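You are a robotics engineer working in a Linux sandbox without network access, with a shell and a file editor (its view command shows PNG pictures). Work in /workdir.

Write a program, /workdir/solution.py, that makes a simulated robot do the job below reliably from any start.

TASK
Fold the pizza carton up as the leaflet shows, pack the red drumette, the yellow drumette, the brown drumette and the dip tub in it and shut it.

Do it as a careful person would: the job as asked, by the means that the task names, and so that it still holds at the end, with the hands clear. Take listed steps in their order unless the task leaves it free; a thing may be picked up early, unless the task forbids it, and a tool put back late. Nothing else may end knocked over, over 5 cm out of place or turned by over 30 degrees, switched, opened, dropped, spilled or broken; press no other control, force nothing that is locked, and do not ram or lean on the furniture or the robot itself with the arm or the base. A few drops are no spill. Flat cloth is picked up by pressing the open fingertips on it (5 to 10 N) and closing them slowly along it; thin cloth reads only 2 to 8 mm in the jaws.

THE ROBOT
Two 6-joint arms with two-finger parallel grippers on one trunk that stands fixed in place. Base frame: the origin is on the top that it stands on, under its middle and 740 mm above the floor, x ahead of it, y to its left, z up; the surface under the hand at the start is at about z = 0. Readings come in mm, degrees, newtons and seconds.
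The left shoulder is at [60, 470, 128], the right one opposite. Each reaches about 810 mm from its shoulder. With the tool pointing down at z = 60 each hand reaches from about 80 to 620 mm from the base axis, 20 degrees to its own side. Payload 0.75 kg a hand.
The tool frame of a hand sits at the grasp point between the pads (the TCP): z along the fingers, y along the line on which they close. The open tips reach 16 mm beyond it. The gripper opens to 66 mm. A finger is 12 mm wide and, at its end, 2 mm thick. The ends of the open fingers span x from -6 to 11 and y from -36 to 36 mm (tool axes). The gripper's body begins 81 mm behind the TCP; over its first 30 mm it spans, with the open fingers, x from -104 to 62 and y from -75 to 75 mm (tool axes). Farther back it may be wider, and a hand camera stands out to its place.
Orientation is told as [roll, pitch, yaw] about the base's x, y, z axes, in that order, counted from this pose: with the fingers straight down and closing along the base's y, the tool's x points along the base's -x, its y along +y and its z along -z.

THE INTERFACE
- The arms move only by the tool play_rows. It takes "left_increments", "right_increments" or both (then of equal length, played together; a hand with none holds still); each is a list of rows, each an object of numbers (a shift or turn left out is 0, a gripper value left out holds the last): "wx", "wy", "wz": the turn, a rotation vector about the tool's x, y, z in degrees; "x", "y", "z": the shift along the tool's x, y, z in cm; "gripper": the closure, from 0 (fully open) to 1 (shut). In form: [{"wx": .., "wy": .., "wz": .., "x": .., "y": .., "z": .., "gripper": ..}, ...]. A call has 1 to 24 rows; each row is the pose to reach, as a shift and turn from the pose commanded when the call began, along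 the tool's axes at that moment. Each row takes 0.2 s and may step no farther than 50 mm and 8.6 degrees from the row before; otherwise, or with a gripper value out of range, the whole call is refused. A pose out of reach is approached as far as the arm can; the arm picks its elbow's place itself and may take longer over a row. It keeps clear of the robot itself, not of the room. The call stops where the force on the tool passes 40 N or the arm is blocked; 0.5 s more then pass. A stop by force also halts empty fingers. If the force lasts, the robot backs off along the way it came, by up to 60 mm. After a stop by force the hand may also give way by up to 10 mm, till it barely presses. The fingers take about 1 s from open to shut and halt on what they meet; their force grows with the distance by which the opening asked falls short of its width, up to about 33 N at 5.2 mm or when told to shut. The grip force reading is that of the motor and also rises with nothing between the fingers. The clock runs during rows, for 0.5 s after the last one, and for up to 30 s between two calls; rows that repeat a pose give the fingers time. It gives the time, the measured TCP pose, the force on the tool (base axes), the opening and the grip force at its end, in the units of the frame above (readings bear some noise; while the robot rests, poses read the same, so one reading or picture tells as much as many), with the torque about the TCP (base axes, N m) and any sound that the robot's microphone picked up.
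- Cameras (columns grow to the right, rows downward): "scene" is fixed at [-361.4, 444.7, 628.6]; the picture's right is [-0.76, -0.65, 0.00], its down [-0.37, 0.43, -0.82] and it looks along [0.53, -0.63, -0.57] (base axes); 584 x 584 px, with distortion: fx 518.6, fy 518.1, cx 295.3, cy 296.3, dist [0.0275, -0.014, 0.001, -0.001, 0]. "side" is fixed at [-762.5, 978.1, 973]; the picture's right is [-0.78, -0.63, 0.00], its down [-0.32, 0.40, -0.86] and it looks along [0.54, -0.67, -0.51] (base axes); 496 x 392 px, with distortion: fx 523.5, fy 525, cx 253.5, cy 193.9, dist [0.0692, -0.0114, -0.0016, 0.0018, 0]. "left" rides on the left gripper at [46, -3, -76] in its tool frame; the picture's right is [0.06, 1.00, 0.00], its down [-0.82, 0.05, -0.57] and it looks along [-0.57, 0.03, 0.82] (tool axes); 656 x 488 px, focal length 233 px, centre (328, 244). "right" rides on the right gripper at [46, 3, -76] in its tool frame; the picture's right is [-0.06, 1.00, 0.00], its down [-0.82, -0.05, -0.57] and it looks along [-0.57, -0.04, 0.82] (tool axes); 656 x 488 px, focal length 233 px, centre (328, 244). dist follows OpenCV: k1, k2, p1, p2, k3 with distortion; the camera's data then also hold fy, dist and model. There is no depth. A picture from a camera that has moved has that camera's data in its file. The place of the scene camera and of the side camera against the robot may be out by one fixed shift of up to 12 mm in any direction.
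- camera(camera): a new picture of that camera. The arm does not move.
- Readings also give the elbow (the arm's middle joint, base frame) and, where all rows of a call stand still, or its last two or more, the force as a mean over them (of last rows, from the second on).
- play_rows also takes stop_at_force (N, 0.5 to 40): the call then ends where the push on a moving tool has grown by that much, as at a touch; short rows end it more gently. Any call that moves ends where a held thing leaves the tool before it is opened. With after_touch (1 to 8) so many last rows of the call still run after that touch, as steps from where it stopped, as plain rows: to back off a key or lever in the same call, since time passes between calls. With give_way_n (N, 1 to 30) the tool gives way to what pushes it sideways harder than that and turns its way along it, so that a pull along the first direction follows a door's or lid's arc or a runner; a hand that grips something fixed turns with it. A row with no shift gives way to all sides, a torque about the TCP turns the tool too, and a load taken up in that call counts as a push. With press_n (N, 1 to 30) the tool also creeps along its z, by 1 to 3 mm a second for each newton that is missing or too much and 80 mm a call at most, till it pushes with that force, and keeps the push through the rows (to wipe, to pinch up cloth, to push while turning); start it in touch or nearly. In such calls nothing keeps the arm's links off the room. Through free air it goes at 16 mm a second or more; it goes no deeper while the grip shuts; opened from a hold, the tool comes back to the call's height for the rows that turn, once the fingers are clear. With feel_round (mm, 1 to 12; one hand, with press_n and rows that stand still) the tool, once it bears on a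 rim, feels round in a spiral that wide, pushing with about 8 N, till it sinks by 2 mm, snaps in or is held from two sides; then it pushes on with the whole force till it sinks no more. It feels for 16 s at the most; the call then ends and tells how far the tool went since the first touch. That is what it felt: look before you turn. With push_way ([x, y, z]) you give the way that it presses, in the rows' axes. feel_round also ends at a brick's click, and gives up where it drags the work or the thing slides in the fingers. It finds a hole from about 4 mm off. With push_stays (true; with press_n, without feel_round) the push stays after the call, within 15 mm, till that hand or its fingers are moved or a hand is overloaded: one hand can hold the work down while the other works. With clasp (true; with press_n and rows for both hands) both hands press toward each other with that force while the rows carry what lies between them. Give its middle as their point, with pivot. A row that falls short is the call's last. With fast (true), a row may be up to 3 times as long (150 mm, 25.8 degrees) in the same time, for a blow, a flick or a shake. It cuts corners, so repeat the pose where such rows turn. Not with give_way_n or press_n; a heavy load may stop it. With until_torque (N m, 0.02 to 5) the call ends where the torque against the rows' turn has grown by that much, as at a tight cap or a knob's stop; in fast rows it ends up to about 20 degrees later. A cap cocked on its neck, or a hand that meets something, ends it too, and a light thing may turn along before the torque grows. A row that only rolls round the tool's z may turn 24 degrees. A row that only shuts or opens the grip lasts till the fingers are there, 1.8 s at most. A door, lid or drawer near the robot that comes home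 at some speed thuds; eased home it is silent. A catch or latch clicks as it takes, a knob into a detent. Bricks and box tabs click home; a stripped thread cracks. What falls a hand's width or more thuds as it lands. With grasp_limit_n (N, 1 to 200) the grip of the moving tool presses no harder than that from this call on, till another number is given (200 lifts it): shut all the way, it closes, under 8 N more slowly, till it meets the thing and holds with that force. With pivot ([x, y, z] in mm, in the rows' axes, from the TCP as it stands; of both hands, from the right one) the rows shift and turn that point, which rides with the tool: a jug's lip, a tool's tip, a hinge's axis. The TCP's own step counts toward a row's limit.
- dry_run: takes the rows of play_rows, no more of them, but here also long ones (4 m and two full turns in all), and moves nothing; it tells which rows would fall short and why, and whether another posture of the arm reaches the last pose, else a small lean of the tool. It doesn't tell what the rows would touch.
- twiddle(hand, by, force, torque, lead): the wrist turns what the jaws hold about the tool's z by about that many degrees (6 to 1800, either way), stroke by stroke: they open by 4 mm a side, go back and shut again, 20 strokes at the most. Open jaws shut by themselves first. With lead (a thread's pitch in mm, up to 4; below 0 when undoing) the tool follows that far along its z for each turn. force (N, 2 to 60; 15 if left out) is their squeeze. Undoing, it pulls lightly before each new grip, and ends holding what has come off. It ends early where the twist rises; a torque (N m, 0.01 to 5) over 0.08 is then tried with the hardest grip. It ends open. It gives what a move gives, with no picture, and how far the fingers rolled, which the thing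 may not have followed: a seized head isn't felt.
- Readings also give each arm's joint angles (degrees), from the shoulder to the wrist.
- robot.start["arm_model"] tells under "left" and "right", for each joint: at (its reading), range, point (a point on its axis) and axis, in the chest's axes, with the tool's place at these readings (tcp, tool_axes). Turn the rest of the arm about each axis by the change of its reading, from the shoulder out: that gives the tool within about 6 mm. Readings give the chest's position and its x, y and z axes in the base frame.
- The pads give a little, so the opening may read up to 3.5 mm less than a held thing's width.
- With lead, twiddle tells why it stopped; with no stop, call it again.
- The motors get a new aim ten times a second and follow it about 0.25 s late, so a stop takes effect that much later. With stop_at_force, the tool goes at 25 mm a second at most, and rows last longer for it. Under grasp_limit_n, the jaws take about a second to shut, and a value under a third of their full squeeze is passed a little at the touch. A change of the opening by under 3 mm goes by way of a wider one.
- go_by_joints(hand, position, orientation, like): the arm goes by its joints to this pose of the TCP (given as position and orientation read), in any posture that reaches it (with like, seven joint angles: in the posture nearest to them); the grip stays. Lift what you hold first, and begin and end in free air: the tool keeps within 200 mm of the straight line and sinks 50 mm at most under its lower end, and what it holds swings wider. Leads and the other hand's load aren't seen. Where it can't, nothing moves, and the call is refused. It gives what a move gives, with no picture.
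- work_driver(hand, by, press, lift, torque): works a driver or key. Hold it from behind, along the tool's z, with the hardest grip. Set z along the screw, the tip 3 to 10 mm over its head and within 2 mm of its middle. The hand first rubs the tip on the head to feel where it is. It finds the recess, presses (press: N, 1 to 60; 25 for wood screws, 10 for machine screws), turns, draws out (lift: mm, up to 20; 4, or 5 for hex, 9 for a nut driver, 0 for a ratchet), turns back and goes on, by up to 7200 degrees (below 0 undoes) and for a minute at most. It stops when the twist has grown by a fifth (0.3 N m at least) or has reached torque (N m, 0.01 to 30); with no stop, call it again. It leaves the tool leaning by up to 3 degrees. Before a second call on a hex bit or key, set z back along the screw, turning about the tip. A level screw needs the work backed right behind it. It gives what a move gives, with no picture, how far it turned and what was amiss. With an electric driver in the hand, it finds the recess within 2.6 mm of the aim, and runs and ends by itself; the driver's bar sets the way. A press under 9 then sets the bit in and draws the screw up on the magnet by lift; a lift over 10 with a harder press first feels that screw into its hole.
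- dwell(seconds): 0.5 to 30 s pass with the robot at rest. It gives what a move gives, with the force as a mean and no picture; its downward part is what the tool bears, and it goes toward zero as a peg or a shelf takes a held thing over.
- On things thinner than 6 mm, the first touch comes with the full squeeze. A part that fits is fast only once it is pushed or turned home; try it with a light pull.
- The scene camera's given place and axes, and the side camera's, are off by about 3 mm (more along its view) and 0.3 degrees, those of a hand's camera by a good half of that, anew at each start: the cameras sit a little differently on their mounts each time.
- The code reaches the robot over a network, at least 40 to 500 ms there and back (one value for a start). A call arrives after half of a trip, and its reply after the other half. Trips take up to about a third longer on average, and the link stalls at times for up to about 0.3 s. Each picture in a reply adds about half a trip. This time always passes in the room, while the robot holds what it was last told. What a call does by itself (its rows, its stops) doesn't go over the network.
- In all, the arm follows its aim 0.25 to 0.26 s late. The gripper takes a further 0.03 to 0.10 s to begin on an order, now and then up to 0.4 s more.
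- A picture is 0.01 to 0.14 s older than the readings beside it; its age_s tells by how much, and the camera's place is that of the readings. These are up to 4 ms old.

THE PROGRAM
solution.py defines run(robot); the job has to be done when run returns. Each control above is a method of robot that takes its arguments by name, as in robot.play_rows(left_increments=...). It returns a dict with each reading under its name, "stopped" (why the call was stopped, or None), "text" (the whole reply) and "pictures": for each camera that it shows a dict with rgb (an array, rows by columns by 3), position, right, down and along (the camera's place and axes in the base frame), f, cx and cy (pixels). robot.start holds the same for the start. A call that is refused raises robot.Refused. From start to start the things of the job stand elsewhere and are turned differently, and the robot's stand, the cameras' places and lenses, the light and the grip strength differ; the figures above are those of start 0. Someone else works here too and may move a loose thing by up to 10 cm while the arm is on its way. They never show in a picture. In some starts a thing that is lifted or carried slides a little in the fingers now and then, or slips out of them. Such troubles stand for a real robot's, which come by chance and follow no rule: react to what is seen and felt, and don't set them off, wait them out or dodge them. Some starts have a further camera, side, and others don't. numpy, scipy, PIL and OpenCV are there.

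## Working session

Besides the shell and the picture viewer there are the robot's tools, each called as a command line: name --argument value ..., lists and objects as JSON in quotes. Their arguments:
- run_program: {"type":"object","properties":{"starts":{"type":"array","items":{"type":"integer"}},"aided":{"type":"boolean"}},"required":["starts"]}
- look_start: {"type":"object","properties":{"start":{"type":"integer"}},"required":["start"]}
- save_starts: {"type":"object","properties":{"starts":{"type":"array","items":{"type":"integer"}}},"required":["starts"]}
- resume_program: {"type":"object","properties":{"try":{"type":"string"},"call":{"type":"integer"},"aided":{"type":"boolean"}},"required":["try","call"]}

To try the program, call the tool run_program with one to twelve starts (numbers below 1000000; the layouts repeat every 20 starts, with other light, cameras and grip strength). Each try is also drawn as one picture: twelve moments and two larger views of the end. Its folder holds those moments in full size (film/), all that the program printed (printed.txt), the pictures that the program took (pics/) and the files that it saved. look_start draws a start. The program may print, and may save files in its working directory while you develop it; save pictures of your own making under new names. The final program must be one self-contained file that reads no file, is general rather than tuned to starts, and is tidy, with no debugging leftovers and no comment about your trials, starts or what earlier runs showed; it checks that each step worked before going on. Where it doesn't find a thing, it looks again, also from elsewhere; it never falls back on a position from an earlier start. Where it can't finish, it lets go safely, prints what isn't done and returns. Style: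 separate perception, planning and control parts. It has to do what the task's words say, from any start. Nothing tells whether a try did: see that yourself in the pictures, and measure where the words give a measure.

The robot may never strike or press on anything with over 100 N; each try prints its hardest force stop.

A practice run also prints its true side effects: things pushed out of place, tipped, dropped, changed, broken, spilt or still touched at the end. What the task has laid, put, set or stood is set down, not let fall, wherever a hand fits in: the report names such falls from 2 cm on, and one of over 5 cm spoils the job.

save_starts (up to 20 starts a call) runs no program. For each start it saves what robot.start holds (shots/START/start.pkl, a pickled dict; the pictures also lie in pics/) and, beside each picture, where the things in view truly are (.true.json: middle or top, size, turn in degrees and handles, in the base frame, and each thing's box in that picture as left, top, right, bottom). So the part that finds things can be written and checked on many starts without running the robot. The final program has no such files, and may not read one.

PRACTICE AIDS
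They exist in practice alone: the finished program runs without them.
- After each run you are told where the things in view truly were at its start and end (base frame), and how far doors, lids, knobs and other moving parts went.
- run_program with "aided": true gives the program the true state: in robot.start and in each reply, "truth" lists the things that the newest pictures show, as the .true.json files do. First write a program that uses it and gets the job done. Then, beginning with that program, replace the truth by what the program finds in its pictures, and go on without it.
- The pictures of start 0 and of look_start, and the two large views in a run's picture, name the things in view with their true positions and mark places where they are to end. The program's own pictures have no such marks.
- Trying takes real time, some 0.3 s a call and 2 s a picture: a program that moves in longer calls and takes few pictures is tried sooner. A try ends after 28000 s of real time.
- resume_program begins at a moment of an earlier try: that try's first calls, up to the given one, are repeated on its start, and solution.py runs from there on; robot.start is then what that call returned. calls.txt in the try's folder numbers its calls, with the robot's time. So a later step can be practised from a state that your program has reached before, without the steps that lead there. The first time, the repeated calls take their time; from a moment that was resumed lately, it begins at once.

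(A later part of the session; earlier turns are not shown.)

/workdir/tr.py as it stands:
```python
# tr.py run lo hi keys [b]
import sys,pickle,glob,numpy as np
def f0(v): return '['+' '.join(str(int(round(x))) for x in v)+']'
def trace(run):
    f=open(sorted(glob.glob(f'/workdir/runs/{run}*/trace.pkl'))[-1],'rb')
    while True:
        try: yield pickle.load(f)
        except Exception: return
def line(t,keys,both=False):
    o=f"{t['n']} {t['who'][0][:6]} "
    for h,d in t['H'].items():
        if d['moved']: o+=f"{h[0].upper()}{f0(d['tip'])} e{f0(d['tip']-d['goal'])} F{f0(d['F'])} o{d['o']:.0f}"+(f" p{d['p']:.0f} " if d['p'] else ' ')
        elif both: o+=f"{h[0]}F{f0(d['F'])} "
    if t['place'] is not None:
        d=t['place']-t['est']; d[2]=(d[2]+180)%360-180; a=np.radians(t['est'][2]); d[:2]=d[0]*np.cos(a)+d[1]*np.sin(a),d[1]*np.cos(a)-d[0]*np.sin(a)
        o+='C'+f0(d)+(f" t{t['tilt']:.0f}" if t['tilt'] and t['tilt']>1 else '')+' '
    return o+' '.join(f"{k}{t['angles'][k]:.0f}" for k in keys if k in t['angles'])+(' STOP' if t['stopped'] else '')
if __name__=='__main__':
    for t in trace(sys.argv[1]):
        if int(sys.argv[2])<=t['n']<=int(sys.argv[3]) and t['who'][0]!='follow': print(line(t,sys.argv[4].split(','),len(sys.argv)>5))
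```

```bash
cd /workdir; for d in runs/102_*; do echo $d; cat $d/log.txt | sed -E 's/[0-9]+ (dip|red|yel|bro|dis)(\[[^]]*\])?; //g'; echo; done
```

```text
runs/102_start120
lea dip red[-4 -4 -4] yel bro dis; r[1,-20]; 47 LS12; 59 LS27; 72 LS36; 82 LS69; >[135 -190 160]; r[-1,20]; 118 RS24; 131 RS35; 141 RS69; r[-90,0]RS; 154 LFE72; >[195 -160 160]; l[90,0]LS; 176 RFE69; >[180 -175 165]; l[-1,42,58]LS; 194 LS88; 203 FW46 WT25 LS69; >[225 -160 145]; 213 WT26(20); l[1,1]LS; 216 WT27(20); 221 LS88 LFE74(87); ! 234 click, click; 239 FW90 WT90 IW90 RS90 RFE90 LFE90; rNone; r[90,0]FW 0.41; 264 RBE88; r[-90,0]RS; 278 LBE88?; >[225 -85 150]; r[-1,0]; 305 RW8; r[-1,-25]; 317 RW24; 329 RW36; 338 RW68; 352 RW95; r[1,25]; 367 LW10; 380 LW25; 394 LW39; >[240 -85 170]; r[1,-25]; 413 LW68; r[1,0]; 427 LW96; >[270 -100 180]; r[1,0]; 447 FL7; 464 FL25; 476 FL37; 485 FL50; >[255 -85 180]; r[1,50]res; 509 BW29; l[0]; l[270] 0.44; r[40,180,25,130]; 573 BW89 LID61 FL60 q0.9 26s; 586 LID93 FL88?; done ['LID'] 588 1368s cpu 123; 
runs/102_start121
FORCED; lea[5 3 0] dip red[3 4 -2] yel[2 5 -0] bro[-1 7 1] dis[1 6 0]; r[1,20]; 33 LS14; 45 LS28; 58 LS39; 68 LS71; >[180 -175 190]; r[-1,20]; 103 RS9; 115 RS25; 128 RS39; 139 RS69; l[-45,20]RS; 151 LFE71; >[210 -160 160]; l[-45,0]LS; 172 RFE8; l[90,0]LS; 186 RFE70; l[-1,42,58]LS; 195 LS88; 204 FW47 WT24 LS65; >[210 -40 140]; l[1,1]LS; 220 LS88 LFE69(87); ! 237 click, click; 241 FW90 WT90 IW90 RS89 RFE90 LFE90; lNone; >[210 -40 155]; r[90,20]FW; 271 RBE85; r[-90,0]RS; 285 LBE86; r[-1,0]; 302 RW8; 315 RW25; 329 RW40; 339 RW71; 354 RW95; r[1,0]; 369 LW9; 382 LW24; r[1,25]; 395 LW39; 404 LW67; 418 LW94; >[210 -40 190]; r[1,0]; 441 FL12; 455 FL27; 469 FL36; 478 FL48; r[1,-50]res 0.40; 495 BW29; l[0] 0.56; r[-40,180,25,50]; 554 BW93 LID56 FL60 27s; 564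 BW87(79) LID44(53); 567 BW46 FL45; 574 RFE134(90); 584 BW25 LID31 FL52(58)? RFE108; r[-40,270,25,50]; 588 BW88 LID2 FL88? RFE90; 595 BW25 LID30 RFE99(90) LFE105(90); 605 FL93(58) LFE90; >[210 -40 195]; 609 BW48(27) LID46 FL45 RFE90; 614 BW48(27); r[-40,0,18,90]; 616 BW31; 624 LID28 FL60 LFE116(90); 634 FL19(58)? LFE90; r[40,180,18,90]; 639 BW104(26) LID-13 FL88? RW79; 646 BW72 FL102; 656 BW59(26) LID-8(27)? FL62(51) RW92; 659 BW51(25) LID-6(27) FL58(50) LW27(96); >[225 -85 185]; 661 BW85(25) LID3 FL88; 666 BW85(26); r[-40,0,25,50]; 670 LID-4; 678 BW44(28) LID6 RBE78(86); 688 BW30 LID21 FL54 LW29(96); END lid: no success in 6 tries; done ['dip'] 688 1917s cpu 285; 
runs/102_start124
FORCED; lea dip red[5 -3 -10] yel[4 -16 44] bro[4 -8 -14] dis[-4 9 1]; r[-1,20]; 33 RS9; 45 RS25; 59 RS37; 68 RS69; r[1,20] 0.56; 96 LS13; >[195 -190 155]; r[1,20]; 117 LS28; 129 LS45(58); 132 LS45(58); 140 LS67; l[45,20]LS; 152 RFE70; >[195 -145 160]; l[-45,20]RS; 173 LFE70; l[-1,-42,58]RS; 182 RS91; 191 FW48 WT26(17)? RS68; >[225 -130 145]; 195 WT26(17)?; 200 WT27(17)?; l[1,1]LS; 208 LS87 LFE70(87); ! 219 click, click; 224 FW90 WT90 IW90 RS88 RFE90 LFE90; rNone; >[225 -70 150]; r[0,0]FW; 259 RBE84; r[-90,0]RS; 272 LBE85; r[-1,0]; 290 RW11; 302 RW24; 318 RW36; r[-1,-25]; 328 RW66; 341 RW92; r[1,25]; 355 LW10; 367 LW26; 379 LW40; 388 LW68; 402 LW94; >[255 -70 175]; r[-1,45]; 424 FL10; 437 FL27; 447 FL36; 456 FL48; >[255 -70 175]; r[1,50]res; 482 BW29; l[0]; r[-40,0,25,50]; 547 BW91 LID60 FL61 29s; 557 BW80 LID49 FL67(61) RBE79(88) LFE97(90); 561 BW45 LID38 FL45 LFE90; 569 FW99(89) FL60 LFE107(90); 579 FW90 BW30 LID21 LFE90; 583 FL45; 593 LID37 FL60?; 603 LID22 RBE80(86); >[255 -115 180]; 607 BW52(24) LID39 FL46; 612 BW53(24); r[40,180,25,130]; 617 BW26 LID26; 625 BW38 LID37 FL59; 635 BW25 LID25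; r[40,90,25,130]; 638 BW97(23) LID-3 FL95; 644 BW23 LID28 FL56; 654 LID21 FL45?; >[195 -115 185]; 658 BW94(17) LID11 FL88?; 663 BW96(18); r[40,0,25,130]; 666 RW84; 674 BW21 LID23 FL49; 684 FL44(50)? LW121(94); END lid: no success in 6 tries; done ['dip'] 684 1814s cpu 274; 
runs/102_start128
lea[7 -1 0] dip red[-12 -26 -70] yel[0 5 -11] bro[3 -9 -14] dis; >[60 -175 177]; 67 surprise[-3 -23 1]; r[1,20]; r[1,-20]; 98 LS13; 110 LS30; 122 LS40; 134 LS69; >[195 -130 170]; r[-1,20]; 156 RS12; 168 RS27; 180 RS38; 191 RS68; l[90,20]RS; 199 RS77; 204 RS69 RFE74; l[-45,20]RS; 217 LFE72; l[-1,-42,58]RS; 226 RS93; 235 FW45 WT31(18) RS70; >[225 35 170]; 238 WT31(18); 250 WT31(17) surprise[2 -22 -1]; >[225 20 150]; 254 WT31(17); 259 WT28(17); >[225 5 150]; 262 FW39(45) WT29(17); 267 WT29(17); l[1,1]LS; 270 WT28(17); 275 WT26(17) LS88 LFE67(87); ! 285 click, click; 290 FW89 WT90 IW90 RS90 RFE90 LFE90; lNone; r[-90,0]RS; 311 LBE84; >[240 5 165]; l[-45,0]LS; 333 RBE87; r[1,0]; 350 LW11; 363 LW28; 376 LW40; 387 LW68; 401 LW91; r[-1,0]; 415 RW10; 429 RW26; 442 RW38; 453 RW68; 467 RW95; r[1,45] 0.60; ! 470 row 7 (row 7: the arm would meet the robot's body; short by 3.0 mm and; 494 LBE79(86); >[225 5 180]; 498 LBE79(86); r[1,0]; 518 FL11; 530 FL28; 543 FL35; 552 FL49; >[210 -40 175]; r[1,50]res; 577 BW29 LBE87; >[465 5 300]; lleftside; >[420 50 300]; l[0]; r[0]; l[90] 0.56; >[405 110 370]; l[-40,0,18,90]; 702 BW91 LID57 FL67; 712 BW77; >[390 110 375]; 715 BW48 LID36 FL45(58); 722 LID46 FL54 RW101(95); 734 BW26 LID31 RW101(95); >[375 125 380]; 738 BW68(29) LID-10 FL88 RW89; 743 BW52(30) FL76; l[-40,0,25,50]; 747 BW43 LID8 FL75(56) RW97; 755 LID41 FL96 LBE80(86); 765 BW25 LID27 FL59; 768 LID47 FL45(57); 775 LID26 FL57; l[-40,90,25,50]; 790 BW102 LID-22 FL88(57) LW82(94); 798 BW24 LID26 FL58 LW92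; 810 BW17; l[-40,180,25,50]; 813 FL37(50); 821 BW26 LID41 FL49; 831 BW18 LID28; END lid: no success in 6 tries; done ['dip'] 831 2008s cpu 309; 
runs/102_start131
lea dip red[-2 -1 11] yel[-7 1 -22] bro[-1 -1 6] dis; r[1,-20]; 47 LS12; 59 LS28; r[1,-50]; 81 LS50; 91 LS70; >[135 -220 165]; r[-1,20]; PRINT right side: stopped in row 4 (right hand): force 44 N ; r[-1,-20]; 143 RS23; 156 RS35; 166 RS72; >[165 -235 155]; l[90,20]LS; 187 RFE70; r[-90,0]RS; 200 LFE73; >[120 -205 175]; l[1,-42,58]RS; 217 RS91; 226 FW47 WT25(18) RS71; >[120 -160 205]; 230 WT26(18); 235 WT24(18); l[-1,-1]RS; 237 WT25(18); 242 RS90 RFE76(86); ! 252 click, click; ! 253 row 1 (row 1: the arm can't take that pose from this posture; short by; 257 FW88 WT90 IW90 RFE90 LS90 LFE90; lNone; r[0,0]FW; 281 RBE86; r[-45,0]FW; 295 LBE86; >[90 -205 220]; r[1,0]; r[1,45]; 333 FL14; 345 FL30; 367 FL46; >[60 -205 260]; r[1,0]; r[-1,0]; 400 RW7; 412 RW26; 424 RBE80(86) RW39; 426 RBE80(86); 433 RBE80(86) RW68; 448 RW95; >[60 -190 250]; r[-1,0]; 479 LW10; 491 RBE87 LW27; 504 LW39; 515 LW70; 528 LW99; >[135 -115 205]; r[1,50]res; 552 BW30; r[0] 0.31; >[150 -115 210]; 574 LW91; r[0]; l[0]; r[60]; r[-40,90,25,50]; 629 BW87 LID66 FL54; 641 LID90 FL72(87); done ['LID'] 643 1520s cpu 129; 
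runs/102_start134
lea[5 0 0] dip red[-7 13 48] yel[-6 -3 0] bro[1 -6 -9] dis; >[90 -190 206]; r[1,-20]; 54 LS13; r[1,20]; 68 LS27; 81 LS38; 91 LS68; >[120 -175 225]; r[1,-20]; PRINT right side: stopped in row 2 (right hand): force 42 N ; r[-1,-20]; PRINT right side: stopped in row 4 (right hand): force 40 N ; 127 RS8; >[150 -190 215]; r[1,-50] 0.38; 148 RS25; 160 RS37; 169 RS69; r[90,0]LS 0.69; 178 LS75; 183 RFE73; l[90,20]RS; 186 LS68; 196 LFE74; >[105 -205 170]; l[-1,0,58]LS; 219 LS91; 228 FW48 WT29(20) LS69; >[105 -160 210]; 232 WT29(20); 237 WT29(20); l[-1,-1]RS; 239 WT28(20); 244 WT28(20) RS86 RFE77(86); ! 256 click, click; ! 257 row 1 (row 1: the arm can't take that pose from this posture; short by; 261 FW90 WT90 IW90 RFE90 LS90 LFE90; >[105 -175 230]; rNone; >[105 -145 235]; r[-45,0]LS; 299 RBE79(86); r[-90,20]LS; 303 RBE79(86); 313 RBE89; >[105 -190 235]; r[-90,0]FW; 335 LBE85; r[-1,-25]; 353 LW12; 365 LW28; 377 LW39; 388 LW69; 402 LW98; r[1,0]; 419 FL11; 432 FL28; 453 FL47; >[105 -175 240]; r[1,25]; 474 RW10; 486 RW25; r[1,0]; 498 RW38; 507 RW65; 521 RW95; >[135 -130 205]; r[1,50]res; 546 BW30; l[0] 0.31; r[0] 0.31; PRINT brown drumette: the brown drumette isn't where it was; >[120 -130 210]; r[240]; >[135 -130 210]; r[-40,90,25,50]; 632 BW86 LID65 FL56 q1.0; 644 LID94 FL77(89)? 47s; done ['LID'] 646 1596s cpu 196; 
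runs/102_start135
FORCED; lea dip red yel bro dis; >[90 -130 179]; r[1,-20]; 56 LS12; 68 LS26; 80 LS38; 90 LS69; >[45 50 100]; l[-1,-50] 0.69; 112 RS10; >[45 50 100]; l[-1,-50] 0.69; 134 RS24; 147 RS35; 157 RS67; l[-90,0]LS; 170 RFE74; r[-90,0]RS; 183 LFE68; >[120 -10 95]; l[1,42,58]LS; 200 LS91; 209 FW49 WT12 LS65; l[-1,1]LS 0.41; 218 LS89 LFE75(87); ! 228 click, click; ! 229 row 1 (row 1: the arm can't take that pose from this posture; short by; 233 FW90 WT90 IW90 RS90 RFE90 LFE90; lNone; >[195 5 95]; l[-90,20]LS; 264 RBE85; r[-90,0]RS; 277 LBE85; >[195 5 130]; r[-1,0]; 300 LW10; r[-1,-25]; 312 LW27; 324 LW36; 333 LW66; 348 RBE80(86) LW91; >[180 20 160]; 352 RBE80(86); 357 RBE80(86); r[-1,0]; 360 RBE79(86); 374 RW11?; 390 RW23; 402 RW40; 411 RW68; 426 RW96; r[1,45] 0.48; PRINT flap: the right hand finds nothing to rest on; >[195 -10 140]; r[1,0]; PRINT flap: the right hand finds nothing to rest on; r[-1,0]; PRINT flap: the right hand finds nothing to rest on; >[225 20 150]; r[1,-45]; PRINT flap: the right hand finds nothing to rest on; PRINT flap: the right hand finds nothing to rest on; >[225 -10 130]; r[-1,45]; 588 FL8; 598 FL24; 610 FL32; 621 FL47; >[225 -10 130] 0.40; r[-1,50]res 0.40; 647 BW31; l[0] 0.62; 670 RBE86; r[40,180,18,90]; 709 BW89 LID60 FL63 29s; 719 FW102(89) BW80 51s; r[-40,0,18,90]; 723 FW89 BW50 LID39 FL45(57); r[40,180,18,90]; 733 FL61 RBE79; 743 BW27 LID29 FL51; >[210 -10 145]; 747 BW80(28) LID-9; 752 BW78(29) LID-7(28) FL39 RBE80(86); r[40,0,25,130]; 754 BW78(29); 763 BW28 LID29 FL61 RBE80(86); 773 FL91(55)?; r[-40,0,25,50]; 777 LID38 FL45?; 786 LID28 FL54; 796 FL67(55) RBE79(86); r[-40,90,25,50]; 800 FL45 RBE79(86); 809 LID39 RBE67(86); 819 BW15 LID24 RBE69(86); END lid: no success in 6 tries; done ['dip'] 819 1859s cpu 273; 
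runs/102_start136
lea dip red yel bro dis; >[195 -160 190]; 44 surprise[-28 0 -6]; >[195 -145 184]; r[-1,20] 0.56; 67 RS9; 79 RS24; 91 RS35; 100 RS68; r[1,20]; 115 LS14; 130 LS28; 142 LS39; 151 LS68; >[255 -115 180]; l[-45,0]LS; 165 LS76?; 170 RFE71 LS69; l[45,20]RS; 183 LFE74; l[-1,-42,58]RS; 191 RS93; 200 FW49 WT21 RS71 LS61; >[225 -55 190]; 203 WT21(15); 208 WT21(15); l[-1,-1]RS; 210 WT21(15); 215 WT22(15) RS93 RFE88; ! 225 click, click; 230 FW89 WT90 IW90 LS89 LFE90; lNone; r[-90,0]LS; 254 RBE84; r[-90,0]RS; 268 LBE86; r[1,0] 0.56; 283 LW11; 295 LW23; 308 LW36; 318 LW65; 333 LW94; r[1,45]; 347 FL12; 361 FL29; r[-1,45]; 385 FL46; r[-1,-25]; 398 RW10; 410 RW26; r[1,-25]; 423 RW38; r[1,0]; 432 FL53 RW66; 447 RW97; r[1,-50]res 0.39; 463 BW30; l[0]; r[-40,0,18,90]; 526 FW101(89) BW90 LID60 FL62 RFE106(90) LFE110(90) q0.9 47s; 539 FW91 LID90 FL79(88)? RFE90 LFE90; done ['LID'] 542 1240s cpu 152; 
runs/102_start138
lea dip red yel bro dis; >[15 -190 175]; r[1,20]; 44 LS7; 59 LS26; 71 LS35; 82 LS69; >[75 35 90]; l[-1,-50] 0.56; 103 RS11; >[60 35 90]; l[-1,-50]; 124 RS26; 136 RS37; 145 RS68; l[0,0]LS; 158 RFE72; r[-45,0]RS; 171 LFE70; l[1,42,58]LS 0.62; 179 LS88; 188 FW49 WT17 LS65; >[150 -10 85]; l[-1,1]LS; 206 LS89 LFE66(87); ! 217 click, click; 222 FW90 WT89 IW89 RS90 RFE90 LFE90; lNone; >[195 -10 85]; l[-90,20]LS; 253 RBE84; r[-90,0]RS; 280 LBE85; >[345 -10 95]; r[1,0]; 302 LW22; 314 LW34; 324 LW64; ! 333 row 1 (row 1: the arm would meet the robot's body; short by 4.0 mm and; 338 LW92; l[-1,0] 0.38; 356 RW9; >[360 20 85]; l[-1,0]; 377 RW25; 391 RW36; 401 RW68; 416 RW95; >[375 5 70]; l[-1,0]; 441 FL9; 453 FL25; 465 FL36; l[1,0]; 475 FL48; >[255 20 55] 0.40; l[1,-50]res 0.40; 500 BW27; >[225 5 40]; l[0] 0.69; >[195 -10 25]; l[-40,0,18,90]; 577 BW88 LID61 FL61; 589 LID92 FL63(88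)? LBE93; done ['LID'] 591 1346s cpu 121; 
runs/102_start139
FORCED; lea dip[1 6 0] red[-5 -8 -14] yel bro[5 -3 -12] dis; r[1,20]; 79 LS14; 92 LS26; 105 LS37; 115 LS70; >[135 110 120]; l[1,-20]; 136 RS10; 148 RS26; 160 RS39; 170 RS71; l[-90,0]LS; PRINT right front ear: stopped in row 17 (left hand): force 42 N ; 186 RFE9; l[45,0]LS; 201 RFE70; l[0,20]LS; 215 LFE76; l[1,42,58]LS; 225 LS89; 234 FW47 WT22 LS68; >[210 110 105]; l[-1,1]LS; 252 LS88 LFE81(87); ! 264 click, click; 269 FW90 WT89 IW89 RS90 RFE90 LFE90; lNone; l[-90,0]LS; 294 RBE85; r[-90,0]RS; 308 LBE86; >[255 110 60]; l[1,0] 0.69; 334 LW9; 347 LW24; 359 LW38; 368 LW68; 382 LW95; >[315 125 30]; l[-1,0]; 404 RW12; 419 RW24; l[-1,-25]; 433 RW37; 442 RW65; 456 RW90; >[300 125 0]; l[-1,0]; l[-1,-45]; 485 FL13; >[255 110 0]; l[-1,-45]; 505 FL30; 516 FL39; 525 FL46; l[-1,-50]res; 540 BW29; >[405 125 -25]; lleftside; >[375 125 0]; PRINT red drumette: the carton isn't seen; PRINT red drumette: the carton is nowhere to be seen; PRINT red drumette: the carton is nowhere to be seen; PRINT red drumette: the carton is nowhere to be seen; END red drumette: no way to go on; done ['BW'] 862 2540s cpu 493; 
```

```bash
cd /workdir && python3 tr.py 102_start121 545 640 BW,LID,FL b 2>&1 | cut -c1-230
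```

```text
547 land L[-39 -83 52] e[1 1 0] F[-1 0 12] o2 p5 rF[0 -1 -1] C[0 3 0] BW29
548 bear L[-39 -83 52] e[1 1 0] F[-2 -1 14] o2 p7 rF[0 0 -1] C[0 3 0] BW29
550 _swing lF[-1 2 12] R[52 56 227] e[0 136 106] F[1 5 -1] o0 C[0 3 -1] LID8 FL55
551 _swing lF[-1 1 12] R[52 -81 122] e[0 -1 1] F[0 -1 2] o0 C[1 3 0] LID59 FL57
552 _swing L[-44 -69 149] e[0 0 -2] F[2 -3 0] o46 rF[-1 -1 2] C[-2 2 1] LID59 FL57
555 _swing L[-42 -62 122] e[2 0 0] F[0 -1 3] o46 rF[0 1 2] C[1 3 0] LID64 FL57
556 shut lF[-1 0 2] R[-40 95 30] e[0 2 0] F[2 4 -1] o0 C[1 3 0] BW88 LID66 FL57
557 shut lF[-1 0 2] R[-40 93 30] e[0 0 0] F[2 5 1] o0 C[1 3 0] BW90 LID64 FL60
558 _tuck_ L[-44 -51 84] e[1 -2 -3] F[1 -5 2] o47 rF[2 4 3] C[0 3 0] BW90 LID72 FL103
559 _tuck_ L[-44 -48 85] e[1 -1 -2] F[1 -7 0] o47 rF[1 4 3] C[0 3 0] BW90 LID71 FL109
560 _tuck_ L[-44 -48 85] e[0 0 -2] F[1 -5 0] o46 rF[2 4 3] C[0 3 0] BW90 LID71 FL110
561 rise L[-43 -48 156] e[1 -1 -1] F[0 1 -3] o46 rF[1 3 2] C[-1 2 0] BW90 LID50 FL63
562 shut lF[-1 0 -2] R[-40 107 75] e[0 -1 0] F[1 0 -2] o0 C[-1 2 0] BW80 LID52 FL62
568 land L[-42 -83 52] e[-1 1 0] F[-1 0 12] o3 p5 rF[-2 1 -2] C[0 3 0] BW46
569 bear L[-41 -83 52] e[-1 1 0] F[-1 0 14] o3 p8 rF[-1 1 0] C[0 3 0] BW46
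571 _swing lF[0 1 14] R[54 -81 121] e[2 -1 -2] F[0 0 1] o0 C[0 3 0] 
572 _swing L[-44 -68 152] e[0 0 -1] F[2 -4 -2] o46 rF[0 -1 0] C[-2 2 0] 
575 _swing L[-44 -63 122] e[0 0 -1] F[-1 1 2] o46 rF[0 1 1] C[0 4 -1] 
576 shut lF[-1 0 1] R[-39 95 30] e[1 2 0] F[2 4 1] o0 C[0 4 0] BW21 LID25
577 shut lF[0 0 1] R[-40 91 30] e[0 -2 0] F[2 2 1] o0 C[0 4 0] BW22 LID25
578 _tuck_ L[-44 -49 87] e[0 0 0] F[0 -2 0] o46 rF[0 2 0] C[0 4 0] BW23 LID25
579 _tuck_ L[-44 -47 86] e[0 1 -1] F[2 -4 0] o46 rF[2 2 0] C[0 4 0] BW23 LID25
580 _tuck_ L[-44 -47 87] e[0 1 0] F[2 -4 0] o46 rF[1 3 1] C[0 4 0] BW23 LID25
581 rise L[-43 -49 156] e[2 -1 -1] F[0 0 -3] o46 rF[1 2 0] C[0 4 0] BW23 LID25
582 shut lF[0 0 -2] R[-39 106 76] e[1 -2 1] F[-1 0 -2] o0 C[0 4 0] BW27 LID28 FL58
589 land L[-41 -84 53] e[0 0 1] F[1 -2 11] o2 p5 rF[-1 1 -1] C[0 3 0] BW27
590 bear L[-41 -84 52] e[0 0 1] F[0 -1 16] o2 p8 rF[-1 1 0] C[0 3 0] BW27
592 _swing lF[0 -2 13] R[53 -72 109] e[1 0 0] F[-1 -1 1] o0 C[0 3 -1] 
593 _swing L[-44 -71 128] e[0 -1 0] F[2 -4 -1] o46 rF[0 0 1] C[0 0 1] 
596 _swing L[-45 -50 111] e[0 1 1] F[1 -3 0] o46 rF[0 1 0] C[1 3 0] 
597 shut lF[0 -2 0] R[-39 100 29] e[1 7 -1] F[2 3 1] o0 C[1 3 0] BW26 LID28
598 shut lF[1 -1 1] R[-39 92 30] e[1 -1 0] F[3 3 1] o0 C[1 3 0] BW27 LID28
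599 _tuck_ L[-45 -49 87] e[-1 0 0] F[0 1 1] o46 rF[2 2 0] C[1 3 0] BW27 LID28
600 _tuck_ L[-45 -49 86] e[-1 -1 -1] F[0 -2 0] o46 rF[1 3 1] C[1 3 0] BW27 LID28
601 _tuck_ L[-45 -49 86] e[-1 -1 -1] F[1 -2 0] o46 rF[1 2 -1] C[1 3 0] BW27 LID28
602 rise L[-45 -48 155] e[-1 0 -2] F[0 0 -2] o46 rF[1 2 1] C[1 3 0] BW27 LID28
603 shut lF[-1 0 -3] R[-38 107 75] e[2 -1 0] F[0 0 -2] o0 C[1 3 0] BW27 LID28 FL58
610 take_h L[91 -1 23] e[-1 -1 -2] F[0 0 6] o2 rF[-1 3 1] C[-1 2 0] BW27
611 slide L[98 51 24] e[-1 -1 -2] F[-1 -10 -1] o2 rF[-2 1 1] C[5 50 2] BW27
612 let_go L[99 53 78] e[0 1 0] F[0 1 -2] o26 rF[-1 1 1] C[6 51 2] BW27
617 land L[-42 -83 53] e[-2 1 1] F[-1 -1 10] o3 p5 rF[0 1 0] C[1 4 0] 
618 bear L[-42 -83 52] e[-2 0 1] F[0 -1 15] o2 p9 rF[-1 1 1] C[1 4 0] 
621 _swing lF[0 0 13] R[55 -80 122] e[3 0 -1] F[0 -1 1] o0 C[1 4 0] 
622 _swing L[-44 -69 152] e[0 -1 0] F[2 -4 -1] o46 rF[0 0 2] C[0 0 2] 
625 _swing L[-45 -62 123] e[0 0 0] F[-1 0 2] o46 rF[1 1 1] C[2 3 0] 
626 shut lF[0 0 2] R[-40 95 30] e[0 2 0] F[2 2 1] o0 C[2 3 0] BW22 LID27
627 shut lF[0 0 1] R[-40 92 30] e[0 -1 0] F[3 2 1] o0 C[2 3 0] BW23 LID27
628 _tuck_ L[-45 -50 85] e[0 -1 -2] F[1 -5 0] o46 rF[2 2 1] C[2 3 0] BW23 LID27
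629 _tuck_ L[-44 -48 86] e[0 0 -1] F[0 -4 0] o46 rF[2 2 0] C[2 3 0] BW23 LID27
630 _tuck_ L[-44 -47 86] e[0 1 -1] F[0 -3 1] o46 rF[2 2 1] C[2 3 0] BW23 LID27
631 rise L[-44 -49 154] e[0 -1 -3] F[0 0 -2] o46 rF[2 1 1] C[2 3 0] BW24 LID27
632 shut lF[-1 0 -2] R[-39 108 75] e[1 0 0] F[0 -1 -3] o0 C[2 3 0] BW26 LID28 FL58
640 land L[38 -84 52] e[-2 0 0] F[0 2 6] o3 p5 rF[0 1 0] C[-1 4 0] BW26
```

```bash
cd /workdir && python3 tr.py 102_start128 692 760 BW,LID,FL b 2>&1 | cut -c1-230
```

```text
695 land lF[1 -1 1] R[-41 -84 54] e[0 0 2] F[-2 -1 12] o2 p5 C[1 3 0] 
696 bear lF[1 -1 0] R[-41 -83 51] e[0 0 2] F[-3 -3 14] o2 p7 C[2 3 0] 
698 _swing L[53 59 225] e[1 139 105] F[-5 5 -3] o0 rF[-1 -2 13] C[2 3 0] LID9 FL56
699 _swing L[50 -80 122] e[-2 -1 3] F[1 -2 3] o0 rF[-2 -1 14] C[2 3 0] LID57 FL61
700 _swing lF[0 -1 3] R[-45 -71 149] e[0 -1 1] F[-3 -5 -2] o46 C[2 3 0] LID58 FL61
703 _swing lF[-1 1 1] R[-44 -62 121] e[0 -1 1] F[-1 -1 2] o46 C[2 2 0] LID64 FL62
704 shut L[-41 99 30] e[-1 6 0] F[-2 3 1] o0 rF[0 -1 2] C[2 2 0] BW87 LID65 FL62
705 shut L[-40 95 30] e[0 2 0] F[-4 3 1] o0 rF[1 -1 3] C[2 2 0] BW87 LID65 FL62
706 _tuck_ lF[-2 4 2] R[-43 -52 86] e[1 -3 -1] F[-5 -8 1] o46 C[2 2 0] BW87 LID72 FL96
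707 _tuck_ lF[-3 4 2] R[-43 -46 87] e[1 -2 0] F[-6 -9 0] o46 C[2 2 0] BW88 LID72 FL106
708 _tuck_ lF[-2 3 2] R[-43 -46 87] e[1 -2 0] F[2 0 2] o46 C[2 2 0] BW88 LID72 FL106
709 rise lF[-2 3 2] R[-44 -46 156] e[0 -1 -1] F[1 0 -3] o46 C[2 2 0] BW88 LID51 FL64
710 shut L[-39 109 74] e[1 1 -1] F[-1 0 -3] o0 rF[1 0 -2] C[2 2 0] BW79 LID53 FL60
716 land lF[1 -1 0] R[-41 -83 54] e[-1 0 2] F[-1 -2 12] o4 p5 C[0 2 0] BW46
717 bear lF[1 -1 -2] R[-41 -84 52] e[-1 0 2] F[-1 -2 14] o3 p7 C[0 2 0] BW46
719 _swing L[52 -79 131] e[0 1 8] F[6 -7 2] o0 rF[-2 -2 13] C[1 3 0] FL58
720 _swing lF[4 -5 2] R[-45 -68 153] e[0 0 0] F[-3 -4 0] o46 C[1 3 0] FL58
723 _swing lF[3 -4 0] R[-45 -63 122] e[-1 0 -1] F[1 1 2] o46 C[-1 4 0] 
724 shut L[-41 98 30] e[-1 5 0] F[-3 4 1] o0 rF[0 0 2] C[-1 4 0] BW23 LID25
725 shut L[-42 95 29] e[-2 2 -1] F[-2 3 1] o0 rF[0 -1 0] C[-1 4 0] BW24 LID25
726 _tuck_ lF[-2 3 0] R[-44 -50 87] e[0 -1 0] F[-3 -2 1] o46 C[-1 4 0] BW24 LID25
727 _tuck_ lF[-2 2 0] R[-44 -48 88] e[1 -1 1] F[-3 -3 0] o46 C[-1 4 0] BW24 LID25
728 _tuck_ lF[-2 2 1] R[-44 -48 88] e[0 0 1] F[-2 -2 0] o46 C[-1 4 0] BW24 LID25
729 _tuck_ lF[-2 1 1] R[-42 -53 63] e[0 -1 1] F[-2 -4 0] o40 C[-1 4 0] BW24 LID25
730 _tuck_ lF[-1 2 1] R[-42 -67 48] e[-2 -1 -10] F[-4 -8 -1] o40 p6 C[-1 4 0] BW24 LID25
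731 rise lF[-1 2 0] R[-41 -66 127] e[-1 0 0] F[-4 -8 -2] o40 C[-1 4 0] BW24 LID25
732 shut L[-41 110 73] e[-1 2 -2] F[0 0 -4] o0 rF[-5 -8 -2] C[-1 4 0] BW28 LID27
739 take_h L[91 -1 26] e[0 -1 1] F[2 -1 8] o2 rF[2 -1 2] C[-1 2 0] BW29
740 slide L[61 39 26] e[1 -1 1] F[6 -7 -2] o2 rF[1 -2 2] C[-30 22 12] BW30
741 let_go L[61 40 76] e[0 0 -2] F[0 1 -3] o26 rF[1 -2 2] C[-30 23 12] BW30
748 land lF[1 -1 1] R[-41 -84 54] e[-1 0 2] F[-1 -1 10] o3 p5 C[-1 2 0] FL56
749 bear lF[0 -1 0] R[-41 -85 52] e[-1 -1 1] F[-2 -2 14] o2 p9 C[-1 2 0] FL56
751 _swing L[53 -44 163] e[1 32 51] F[-4 7 -2] o0 rF[-2 -2 14] C[-1 2 0] FL58
752 _swing L[52 -75 112] e[0 1 -1] F[1 -1 1] o0 rF[-2 -2 15] C[-1 2 0] 
753 _swing lF[0 0 1] R[-46 -72 135] e[-1 -1 -1] F[-4 -3 -1] o45 C[-1 2 0] 
756 _swing lF[0 1 1] R[-45 -56 114] e[0 0 1] F[-4 -3 -1] o45 C[-1 2 1] 
757 shut L[-40 97 29] e[0 4 -1] F[-2 2 1] o0 rF[-1 -3 1] C[-1 2 1] BW19 LID26
758 shut L[-40 94 29] e[0 1 -1] F[-1 3 0] o0 rF[-2 -2 1] C[-1 2 1] BW20 LID26
759 _tuck_ lF[-2 3 0] R[-45 -49 86] e[0 0 -1] F[1 1 2] o45 C[-1 2 1] BW21 LID26
760 _tuck_ lF[-2 3 1] R[-45 -48 86] e[-1 0 -1] F[-3 -2 1] o45 C[-1 2 1] BW21 LID26
```

```bash
cd /workdir && cat vw.py; python3 vw.py 102_start121 564:s 567:s 574:s 595:s 574:l 595:l
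```

```text
# vw.py run n[:cam] ... -> tmp/m.png  (scene pictures are cropped round the carton)
import sys; from rec import *
run=sys.argv[1]; ims=[]; labs=[]
for a in sys.argv[2:]:
    if '_' in a: run=a; continue
    n,_,cam=a.partition(':'); r=load(f'/workdir/runs/{run}/rec_{int(n):04d}.pkl')
    for k,p in r['pics'].items():
        if cam and k[0]!=cam: continue
        im=p['rgb']
        if k=='scene':
            d=np.array([*r['place'][:2],25])-p['position']; u=p['cx']+p['f']*(d@p['right'])/(d@p['along']); v=p['cy']+p['f']*(d@p['down'])/(d@p['along'])
            u,v=int(np.clip(u-122,0,584-244)),int(np.clip(v-92,0,584-184)); im=cv2.resize(im[v:v+184,u:u+244],(656,488),interpolation=cv2.INTER_CUBIC)
        ims.append(im); labs.append(f'{run[-2:]} {n} {k}')
sheet(ims,3 if len(ims)>4 else 2,0.75,labels=labs)
```

View /workdir/tmp/m.png

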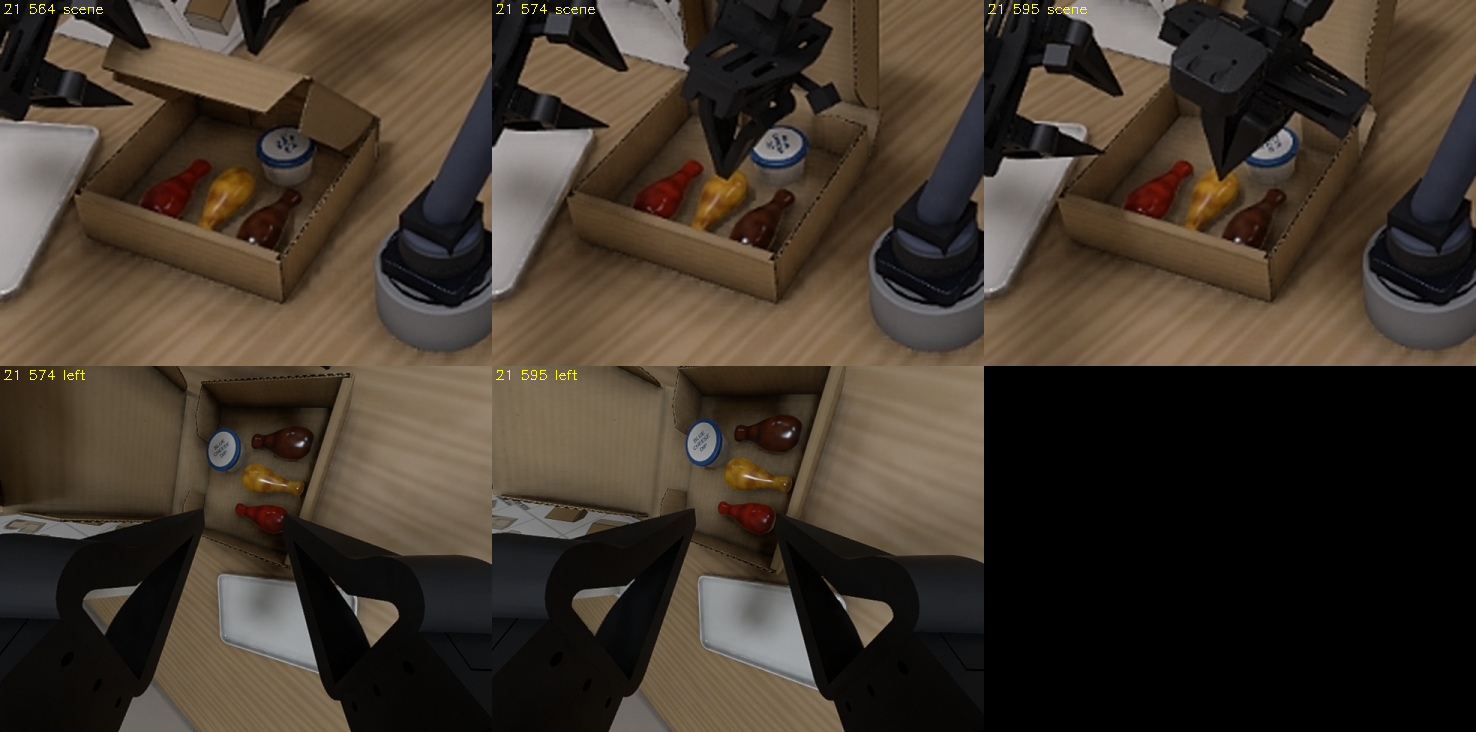

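```bash
cd /workdir && python3 tr.py 102_start139 540 625 BW,LID,LS,RS 2>&1 | cut -c1-170; for d in runs/102_*; do echo $d $(ls -l --time-style=+%H:%M:%S $d/rec_*.pkl | awk '{print $6}' | sed -n '1p;$p'); done; ls runs/102_start139 | grep -E "rec_0(5[4-9]|6[0-2])" | tr '\n' ' '
```

```text
545 take_h L[-92 0 25] e[0 0 0] F[0 0 6] o2 C[0 -2 0] BW29 LS89 RS89
546 slide L[74 83 26] e[1 1 0] F[-4 3 0] o2 C[158 43 -25] BW29 LS89 RS89
547 let_go L[75 84 75] e[1 2 -2] F[0 0 -2] o26 C[159 43 -25] BW29 LS89 RS89
552 land L[-111 430 2] e[-1 0 -2] F[2 1 11] o40 p5 C[2 0 0] BW29 LID-1 LS89
553 rest_o L[-111 430 4] e[-1 0 0] F[2 1 16] o40 p9 C[2 0 0] BW29 LID-1 LS89
554 drag L[-118 412 4] e[-1 4 0] F[6 7 5] o39 p9 C[2 0 0] BW29 LID-1 LS89
555 drag L[-129 380 5] e[-2 6 1] F[6 9 9] o39 p16 C[2 0 0] BW29 LID-1 LS89 RS89
556 drag L[-139 347 5] e[-1 7 1] F[6 10 14] o39 p20 C[2 0 0] BW29 LID-1 LS89 RS89
557 drag L[-150 313 5] e[-1 7 1] F[4 9 14] o38 p21 C[3 -6 1] BW30 LID-1 LS89 RS89
558 drag L[-159 281 6] e[-1 8 2] F[6 11 16] o38 p22 C[6 -22 4] BW33 LID0 LS89 RS89
559 drag L[-169 246 6] e[0 8 2] F[7 9 17] o38 p22 C[7 -35 7] BW38 LID1 LS89 RS89
560 drag L[-179 212 6] e[0 8 2] F[8 9 16] o38 p22 C[4 -42 11] BW45 LID2 LS89 RS89
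561 drag L[-189 178 6] e[1 8 2] F[6 12 19] o38 p22 C[2 -49 15] BW49 LID2 LS89 RS89
562 drag L[-198 144 6] e[2 7 2] F[6 8 17] o38 p20 C[-2 -58 20] BW54 LID2 LS89 RS89
563 drag L[-209 109 6] e[1 7 2] F[5 9 19] o39 p20 C[-6 -67 26] BW58 LID3 LS89 RS89
564 drag L[-219 75 6] e[2 6 2] F[6 6 14] o38 p18 C[-13 -66 30] BW67 LID4 LS89 RS89
565 drag L[-228 42 6] e[3 7 2] F[0 12 24] o38 p20 C[-22 -66 35] BW76 LID5 LS89 RS89
566 drag L[-238 8 6] e[3 8 2] F[0 12 21] o39 p15 C[-38 -67 42] BW85 LID6 LS89 RS89
567 drag L[-249 -26 6] e[3 8 2] F[0 12 19] o39 p12 C[-58 -72 52] BW90 LID10 LS89 RS89
568 drag L[-259 -61 6] e[3 7 2] F[-1 12 17] o39 p10 C[-69 -90 64] BW90 LID11 LS89 RS89
569 drag L[-266 -83 6] e[3 7 2] F[-1 12 18] o41 p9 C[-77 -103 71] BW90 LID12 LS89 RS89
570 rise L[-271 -88 71] e[-3 2 -3] F[-1 0 -2] o40 C[-75 -107 73] t22 BW68 LID4 LS89 RS89
575 land L[-261 -65 6] e[1 0 2] F[-1 0 21] o40 p5 C[-101 -174 97] t4 BW58 LID2 RS89
576 rest_o L[-261 -65 4] e[1 0 0] F[3 -3 4] o39 p9 C[-101 -174 97] t4 BW58 LID2 RS89
577 bear L[-261 -64 4] e[0 1 0] F[5 -6 10] o39 p16 C[-101 -174 97] t4 BW58 LID2 RS89
578 bear L[-261 -64 4] e[0 1 0] F[4 -6 13] o39 p19 C[-101 -174 97] t4 BW58 LID2 RS89
579 drag L[-263 -67 4] e[2 9 0] F[-1 12 20] o38 p20 C[-101 -178 98] t4 BW57 LID2 RS89
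580 drag L[-269 -90 4] e[2 9 0] F[-1 12 19] o38 p18 C[-100 -190 102] t4 BW56 LID2 RS89
581 rise L[-272 -99 72] e[-1 1 -2] F[0 0 -2] o40 C[-98 -200 106] t4 BW47 LID0 RS89
runs/102_start120 16:04:56 16:27:20
runs/102_start121 16:05:14 16:37:00
runs/102_start124 16:05:14 16:35:15
runs/102_start128 16:04:55 16:38:11
runs/102_start131 16:05:37 16:30:25
runs/102_start134 16:05:12 16:31:20
runs/102_start135 16:05:32 16:36:14
runs/102_start136 16:04:55 16:25:07
runs/102_start138 16:04:53 16:26:58
runs/102_start139 16:05:12 16:47:18
rec_0540.pkl rec_0544.pkl rec_0549.pkl rec_0551.pkl rec_0571.pkl rec_0574.pkl rec_0582.pkl rec_0585.pkl rec_0587.pkl rec_0590.pkl rec_0595.pkl rec_0600.pkl rec_0605.pkl rec_0610.pkl rec_0615.pkl rec_0618.pkl rec_0622.pkl rec_0626.pkl 
```

```bash
cd /workdir && cat p/d_room.py; sed -n '/^def dish_points/,/^def lid_turn/p;/^def dish_drags/,/^def lid_turn/p' p/f_moves.py | awk '!s[$0]++ || $0==""' | head -70
```

```text
# ======================================================================================
# Planning: room for the carton and the arms
# ======================================================================================
# A solid is a function of x, y and z that gives the distance from it.


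def upright(outside, top):
    def gap(x, y, z):
        out, above = outside(x, y), z - top
        return np.hypot(np.maximum(out, 0), np.maximum(above, 0)) + np.minimum(np.maximum(out, above), 0)
    return gap


def post(middle, radius, top):
    return upright(lambda x, y: np.hypot(x - middle[0], y - middle[1]) - radius, top)


def block(place, size):
    def outside(x, y):
        x, y = x - place[0], y - place[1]
        along = np.abs(x * cos(place[2]) + y * sin(place[2])) - size[0] / 2
        across = np.abs(y * cos(place[2]) - x * sin(place[2])) - size[1] / 2
        return np.hypot(np.maximum(along, 0), np.maximum(across, 0)) + np.minimum(np.maximum(along, across), 0)
    return upright(outside, size[2])


def leaflet_solid(leaflet):
    """A block whose face slopes back, along its y, from its foot to its ridge."""
    box, (_, depth, height) = block(place_of(leaflet), LEAFLET_SIZE), LEAFLET_SIZE
    normal = leaflet[:3, :3] @ [0, -height, depth / 2 + LEAFLET_RIDGE] / np.hypot(depth / 2 + LEAFLET_RIDGE, height)
    foot = apply(leaflet, [0, -depth / 2, 0])
    return lambda x, y, z: np.maximum(box(x, y, z), normal[0] * x + normal[1] * y + normal[2] * z - normal @ foot)


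def dish_solid(dish):
    """The dish, as high as the drumettes in it."""
    return block(place_of(dish), (125, 200, 34))


SOLIDS = {"leaflet": leaflet_solid, "dish": dish_solid, TUB: lambda tub: post(apply(tub, 17 * Z), 27, 34 + tub[2, 3])}
TRUNK = [post((0, 0), 52, 45), post((0, 0), 36, 100), post((0, 0), 20, 900)]
ARM_FEET = [solid for at in SHOULDER.values()
            for solid in (post(at, 108, 75), post(at, 62, 170), block((-50, at[1], 0), (190, 204, 75)))]
TABLE_EDGE = -45.0
JOINT_SWEEP = np.array([1, 1, 1, 1 / 3, 1 / 3, 1 / 3])  # how much room a joint's turn takes
AT_EASE = {"joint": 12.0, "reach": 22.0, "gap": 16.0, "apart": 28.0}


def ball_gap(a, b, in_step=False):
    """Least gap between two rows of sets of balls: between any two sets, or between those that go together."""
    (middles_a, radii_a), (middles_b, radii_b) = a, b
    if in_step:
        return min(ball_gap((one, radii_a), (other, radii_b)) for one, other in zip(middles_a, middles_b))
    apart = cdist(middles_a.reshape(-1, 3), middles_b.reshape(-1, 3)).reshape(-1, len(radii_a), middles_b.size // 3)
    return ((apart.min(0) - radii_a[:, None]).min(0).reshape(-1, len(radii_b)) - radii_b).min()


class Room:
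    """The things on the table that the carton and the arms have to keep clear of, as tables of distances."""

    LOW, CELL, CELLS = np.array([-400, -820, 0]), 5.0, np.array([261, 321, 66])

    def __init__(self):
        self.things, self._joined = {}, {}
        self.set("robot", *TRUNK, *ARM_FEET)
        self.things["robot"][:2] = 99  # flat card slides under the robot's feet

    def set(self, name, *solids):
        """Puts a thing into the room; without solids, takes it out."""
        x, y, z = (low + self.CELL * np.arange(count) for low, count in zip(self.LOW, self.CELLS))
        table = np.full((len(z), len(x), len(y)), 99, np.int8)
        for solid, layers in itertools.product(solids, np.array_split(np.arange(len(z)), 11)):
            table[layers] = np.clip(np.rint(solid(x[:, None], y, z[layers, None, None])), -99, table[layers])
        self.things[name], self._joined = table, {}

    def _table(self, but):
        names = frozenset(self.things).difference(but)
        if names not in self._joined:
            self._joined[names] = functools.reduce(np.minimum, map(self.things.get, names))
        return self._joined[names]

    def _cells(self, points):
        x, y, z = np.moveaxis(np.clip(np.rint((points - self.LOW) / self.CELL).astype(int), 0, self.CELLS - 1), -1, 0)
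        return z, x, y

    def gap(self, points, but=()):
        return self._table(but)[self._cells(points)].astype(float)

    def carton_gap(self, places, points, but=()):
        return self.gap(apply(flat_pose(places), points), but).min(-1)

    def lattice_gaps(self, lattice, points, but=()):
        """The same for all places of a lattice (x, y, yaw) whose steps are three cells."""
        windows = sliding_window_view(self._table(but), [3 * count - 2 for count in lattice.shape[:2]], (1, 2))[..., ::3, ::3]
        return np.stack([windows[self._cells(apply(corner, points))].min(0) for corner in flat_pose(lattice[0, 0])], -1).ravel()

    def ease(self, hand, tools, but=()):
        """1 where an arm takes a row of poses with room to spare; under 0 where it can't."""
        ease = np.full(len(tools), -1.0)
        wrists = tools[..., :3, 3] - HAND_LENGTH * tools[..., :3, 2]
        spare = UPPER_ARM + FOREARM - 4 - norm(wrists - SHOULDER[hand], axis=-1).max(-1)
        some = np.nonzero(spare > 0)[0]
        q = joints_for(hand, tools[some])
        free = np.minimum(joint_margin(q).min(-1) / AT_EASE["joint"], np.minimum(spare[some] / AT_EASE["reach"], 1.0))
        able = (free > 0) & (np.abs(np.diff(q, axis=-2)).max((-1, -2), initial=0) < 120)
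        some = some[able]
        middles, radii = arm_balls(hand, tools[some], q[able])
        gaps = (self.gap(middles, but) - radii).min((-1, -2), initial=99)
        over_table = middles[..., :2, 0].min((-1, -2), initial=99) - TABLE_EDGE
        tips = apply(tools[some], FINGERTIP)  # near its own foot an arm is too stiff to press with care
        supple = np.clip((norm(tips[..., :2] - SHOULDER[hand][:2], axis=-1) - 160) / 70 + (tips[..., 2] > 5), 0.4, 1).min(-1, initial=1)
        ease[some] = np.min([free[able], supple, np.minimum(gaps, over_table) / AT_EASE["gap"]], 0)
        return ease

    def route(self, hand, start, goal, balls):
        """Joint angles that lead an arm from start to goal, clear of everything and of these balls. It is the shortest
        way through a net of stops, whose links are checked as they come into question."""
        def gap(a, b):
            qs = np.linspace(a, b, int(np.abs((b - a) * JOINT_SWEEP).max() / 2) + 2)
            middles, radii = arm_balls(hand, tool_pose(hand, qs), qs)
            return min((np.minimum(self.gap(middles), middles[..., 2]) - radii).min(), ball_gap((middles, radii), balls))

        ends = min(gap(start, start), gap(goal, goal))
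        if gap(start, goal) >= min(25.0, ends - 4):
            return [goal]
        shifts = np.array(list(itertools.product((-90, 0, 90), (-110, 0, 110), (50, 120, 200))))
        stops = joints_for(hand, pose(shifts)[:, None] @ tool_pose(hand, np.linspace(start, goal, 4))).reshape(-1, 6)
        tucked = [[q[0], *posture, q[5]] for q in np.linspace(start, goal, 3) for posture in ([-10, 75, 0, 60], [-35, 85, 0, 90])]
        stops = np.vstack([start, goal, stops[joint_margin(stops) > 4], tucked])
        lengths = cdist(stops * JOINT_SWEEP, stops * JOINT_SWEEP) + 8
        own = np.array([gap(stop, stop) for stop in stops])
        gaps, checked = np.minimum.outer(own, own), set()
        for wanted in (min(25.0, ends - 4), min(12.0, ends - 4), min(4.0, ends - 7)):
            for _ in range(150):
                before, way = csgraph.dijkstra(lengths * (gaps >= wanted), indices=1, return_predecessors=True)[1], [0]
                while before[way[-1]] >= 0:
                    way.append(before[way[-1]])
                for i, j in set(zip(way, way[1:])) - checked:
                    gaps[i, j] = gaps[j, i] = gap(stops[i], stops[j])
                    checked.add((i, j))
                if len(way) == 1:
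                    break
                if gaps[way[:-1], way[1:]].min() >= wanted:
                    return stops[way[1:]]
        raise Trouble(f"no free way for the {hand} hand")
def dish_drags(room, dish, shifts):
    """For each shift of the dish: (cost, hand, fingertips' pose in its frame), with the tips between the drumettes."""
    found = [(np.inf, None, None)] * len(shifts)
    for hand, y, yaw, lean in itertools.product(HANDS, (-31, 31), (90, -90), (0, -20, 20)):
        above, down = (with_tip_at((0, y, DISH_FLOOR + z), pointing(yaw, lean)) for z in (75, 0))
        tools = pose(shifts[:, None] * np.array([0, 0, 0.5, 1, 1])[:, None]) @ dish @ np.array([above, down, down, down, above])
        costs = abs(lean) + Need.price(room.ease(hand, tools, ("dish", TUB)))
        found = [min(old, (cost, hand, down), key=lambda drag: drag[0]) for old, cost in zip(found, costs)]
    return found


def dish_points():
    return np.array(list(itertools.product(np.linspace(-62, 62, 6), np.linspace(-100, 100, 9), [12])))




def dish_shift(room, dish, card, swept):
    """The shift that takes the dish, in a straight line, far from where the carton will pass."""
    shifts = np.array(list(itertools.product(range(-200, 401, 25), range(-100, 501, 25), [0])), float)
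    passed = apply(dish, dish_points()) + shifts[:, None, None] * np.linspace(0.1, 1, 10)[:, None, None]
    gaps = np.minimum(room.gap(passed, ("dish", TUB)), cKDTree(card[:, :2]).query(passed[..., :2])[0]).min((1, 2))
    able = (gaps > 12) & (passed[:, -1, :, 0].min(1) > TABLE_EDGE + 20)
    free = cKDTree(swept).query(passed[able, -1, :, :2])[0].min(1)
    costs = 0.12 * norm(shifts[able], axis=1) - np.minimum(free, 70) + [drag[0] / 4 for drag in dish_drags(room, dish, shifts[able])]
    return shifts[able][costs.argmin()] if np.isfinite(costs).any() else None




def lid_turn(angles):
```

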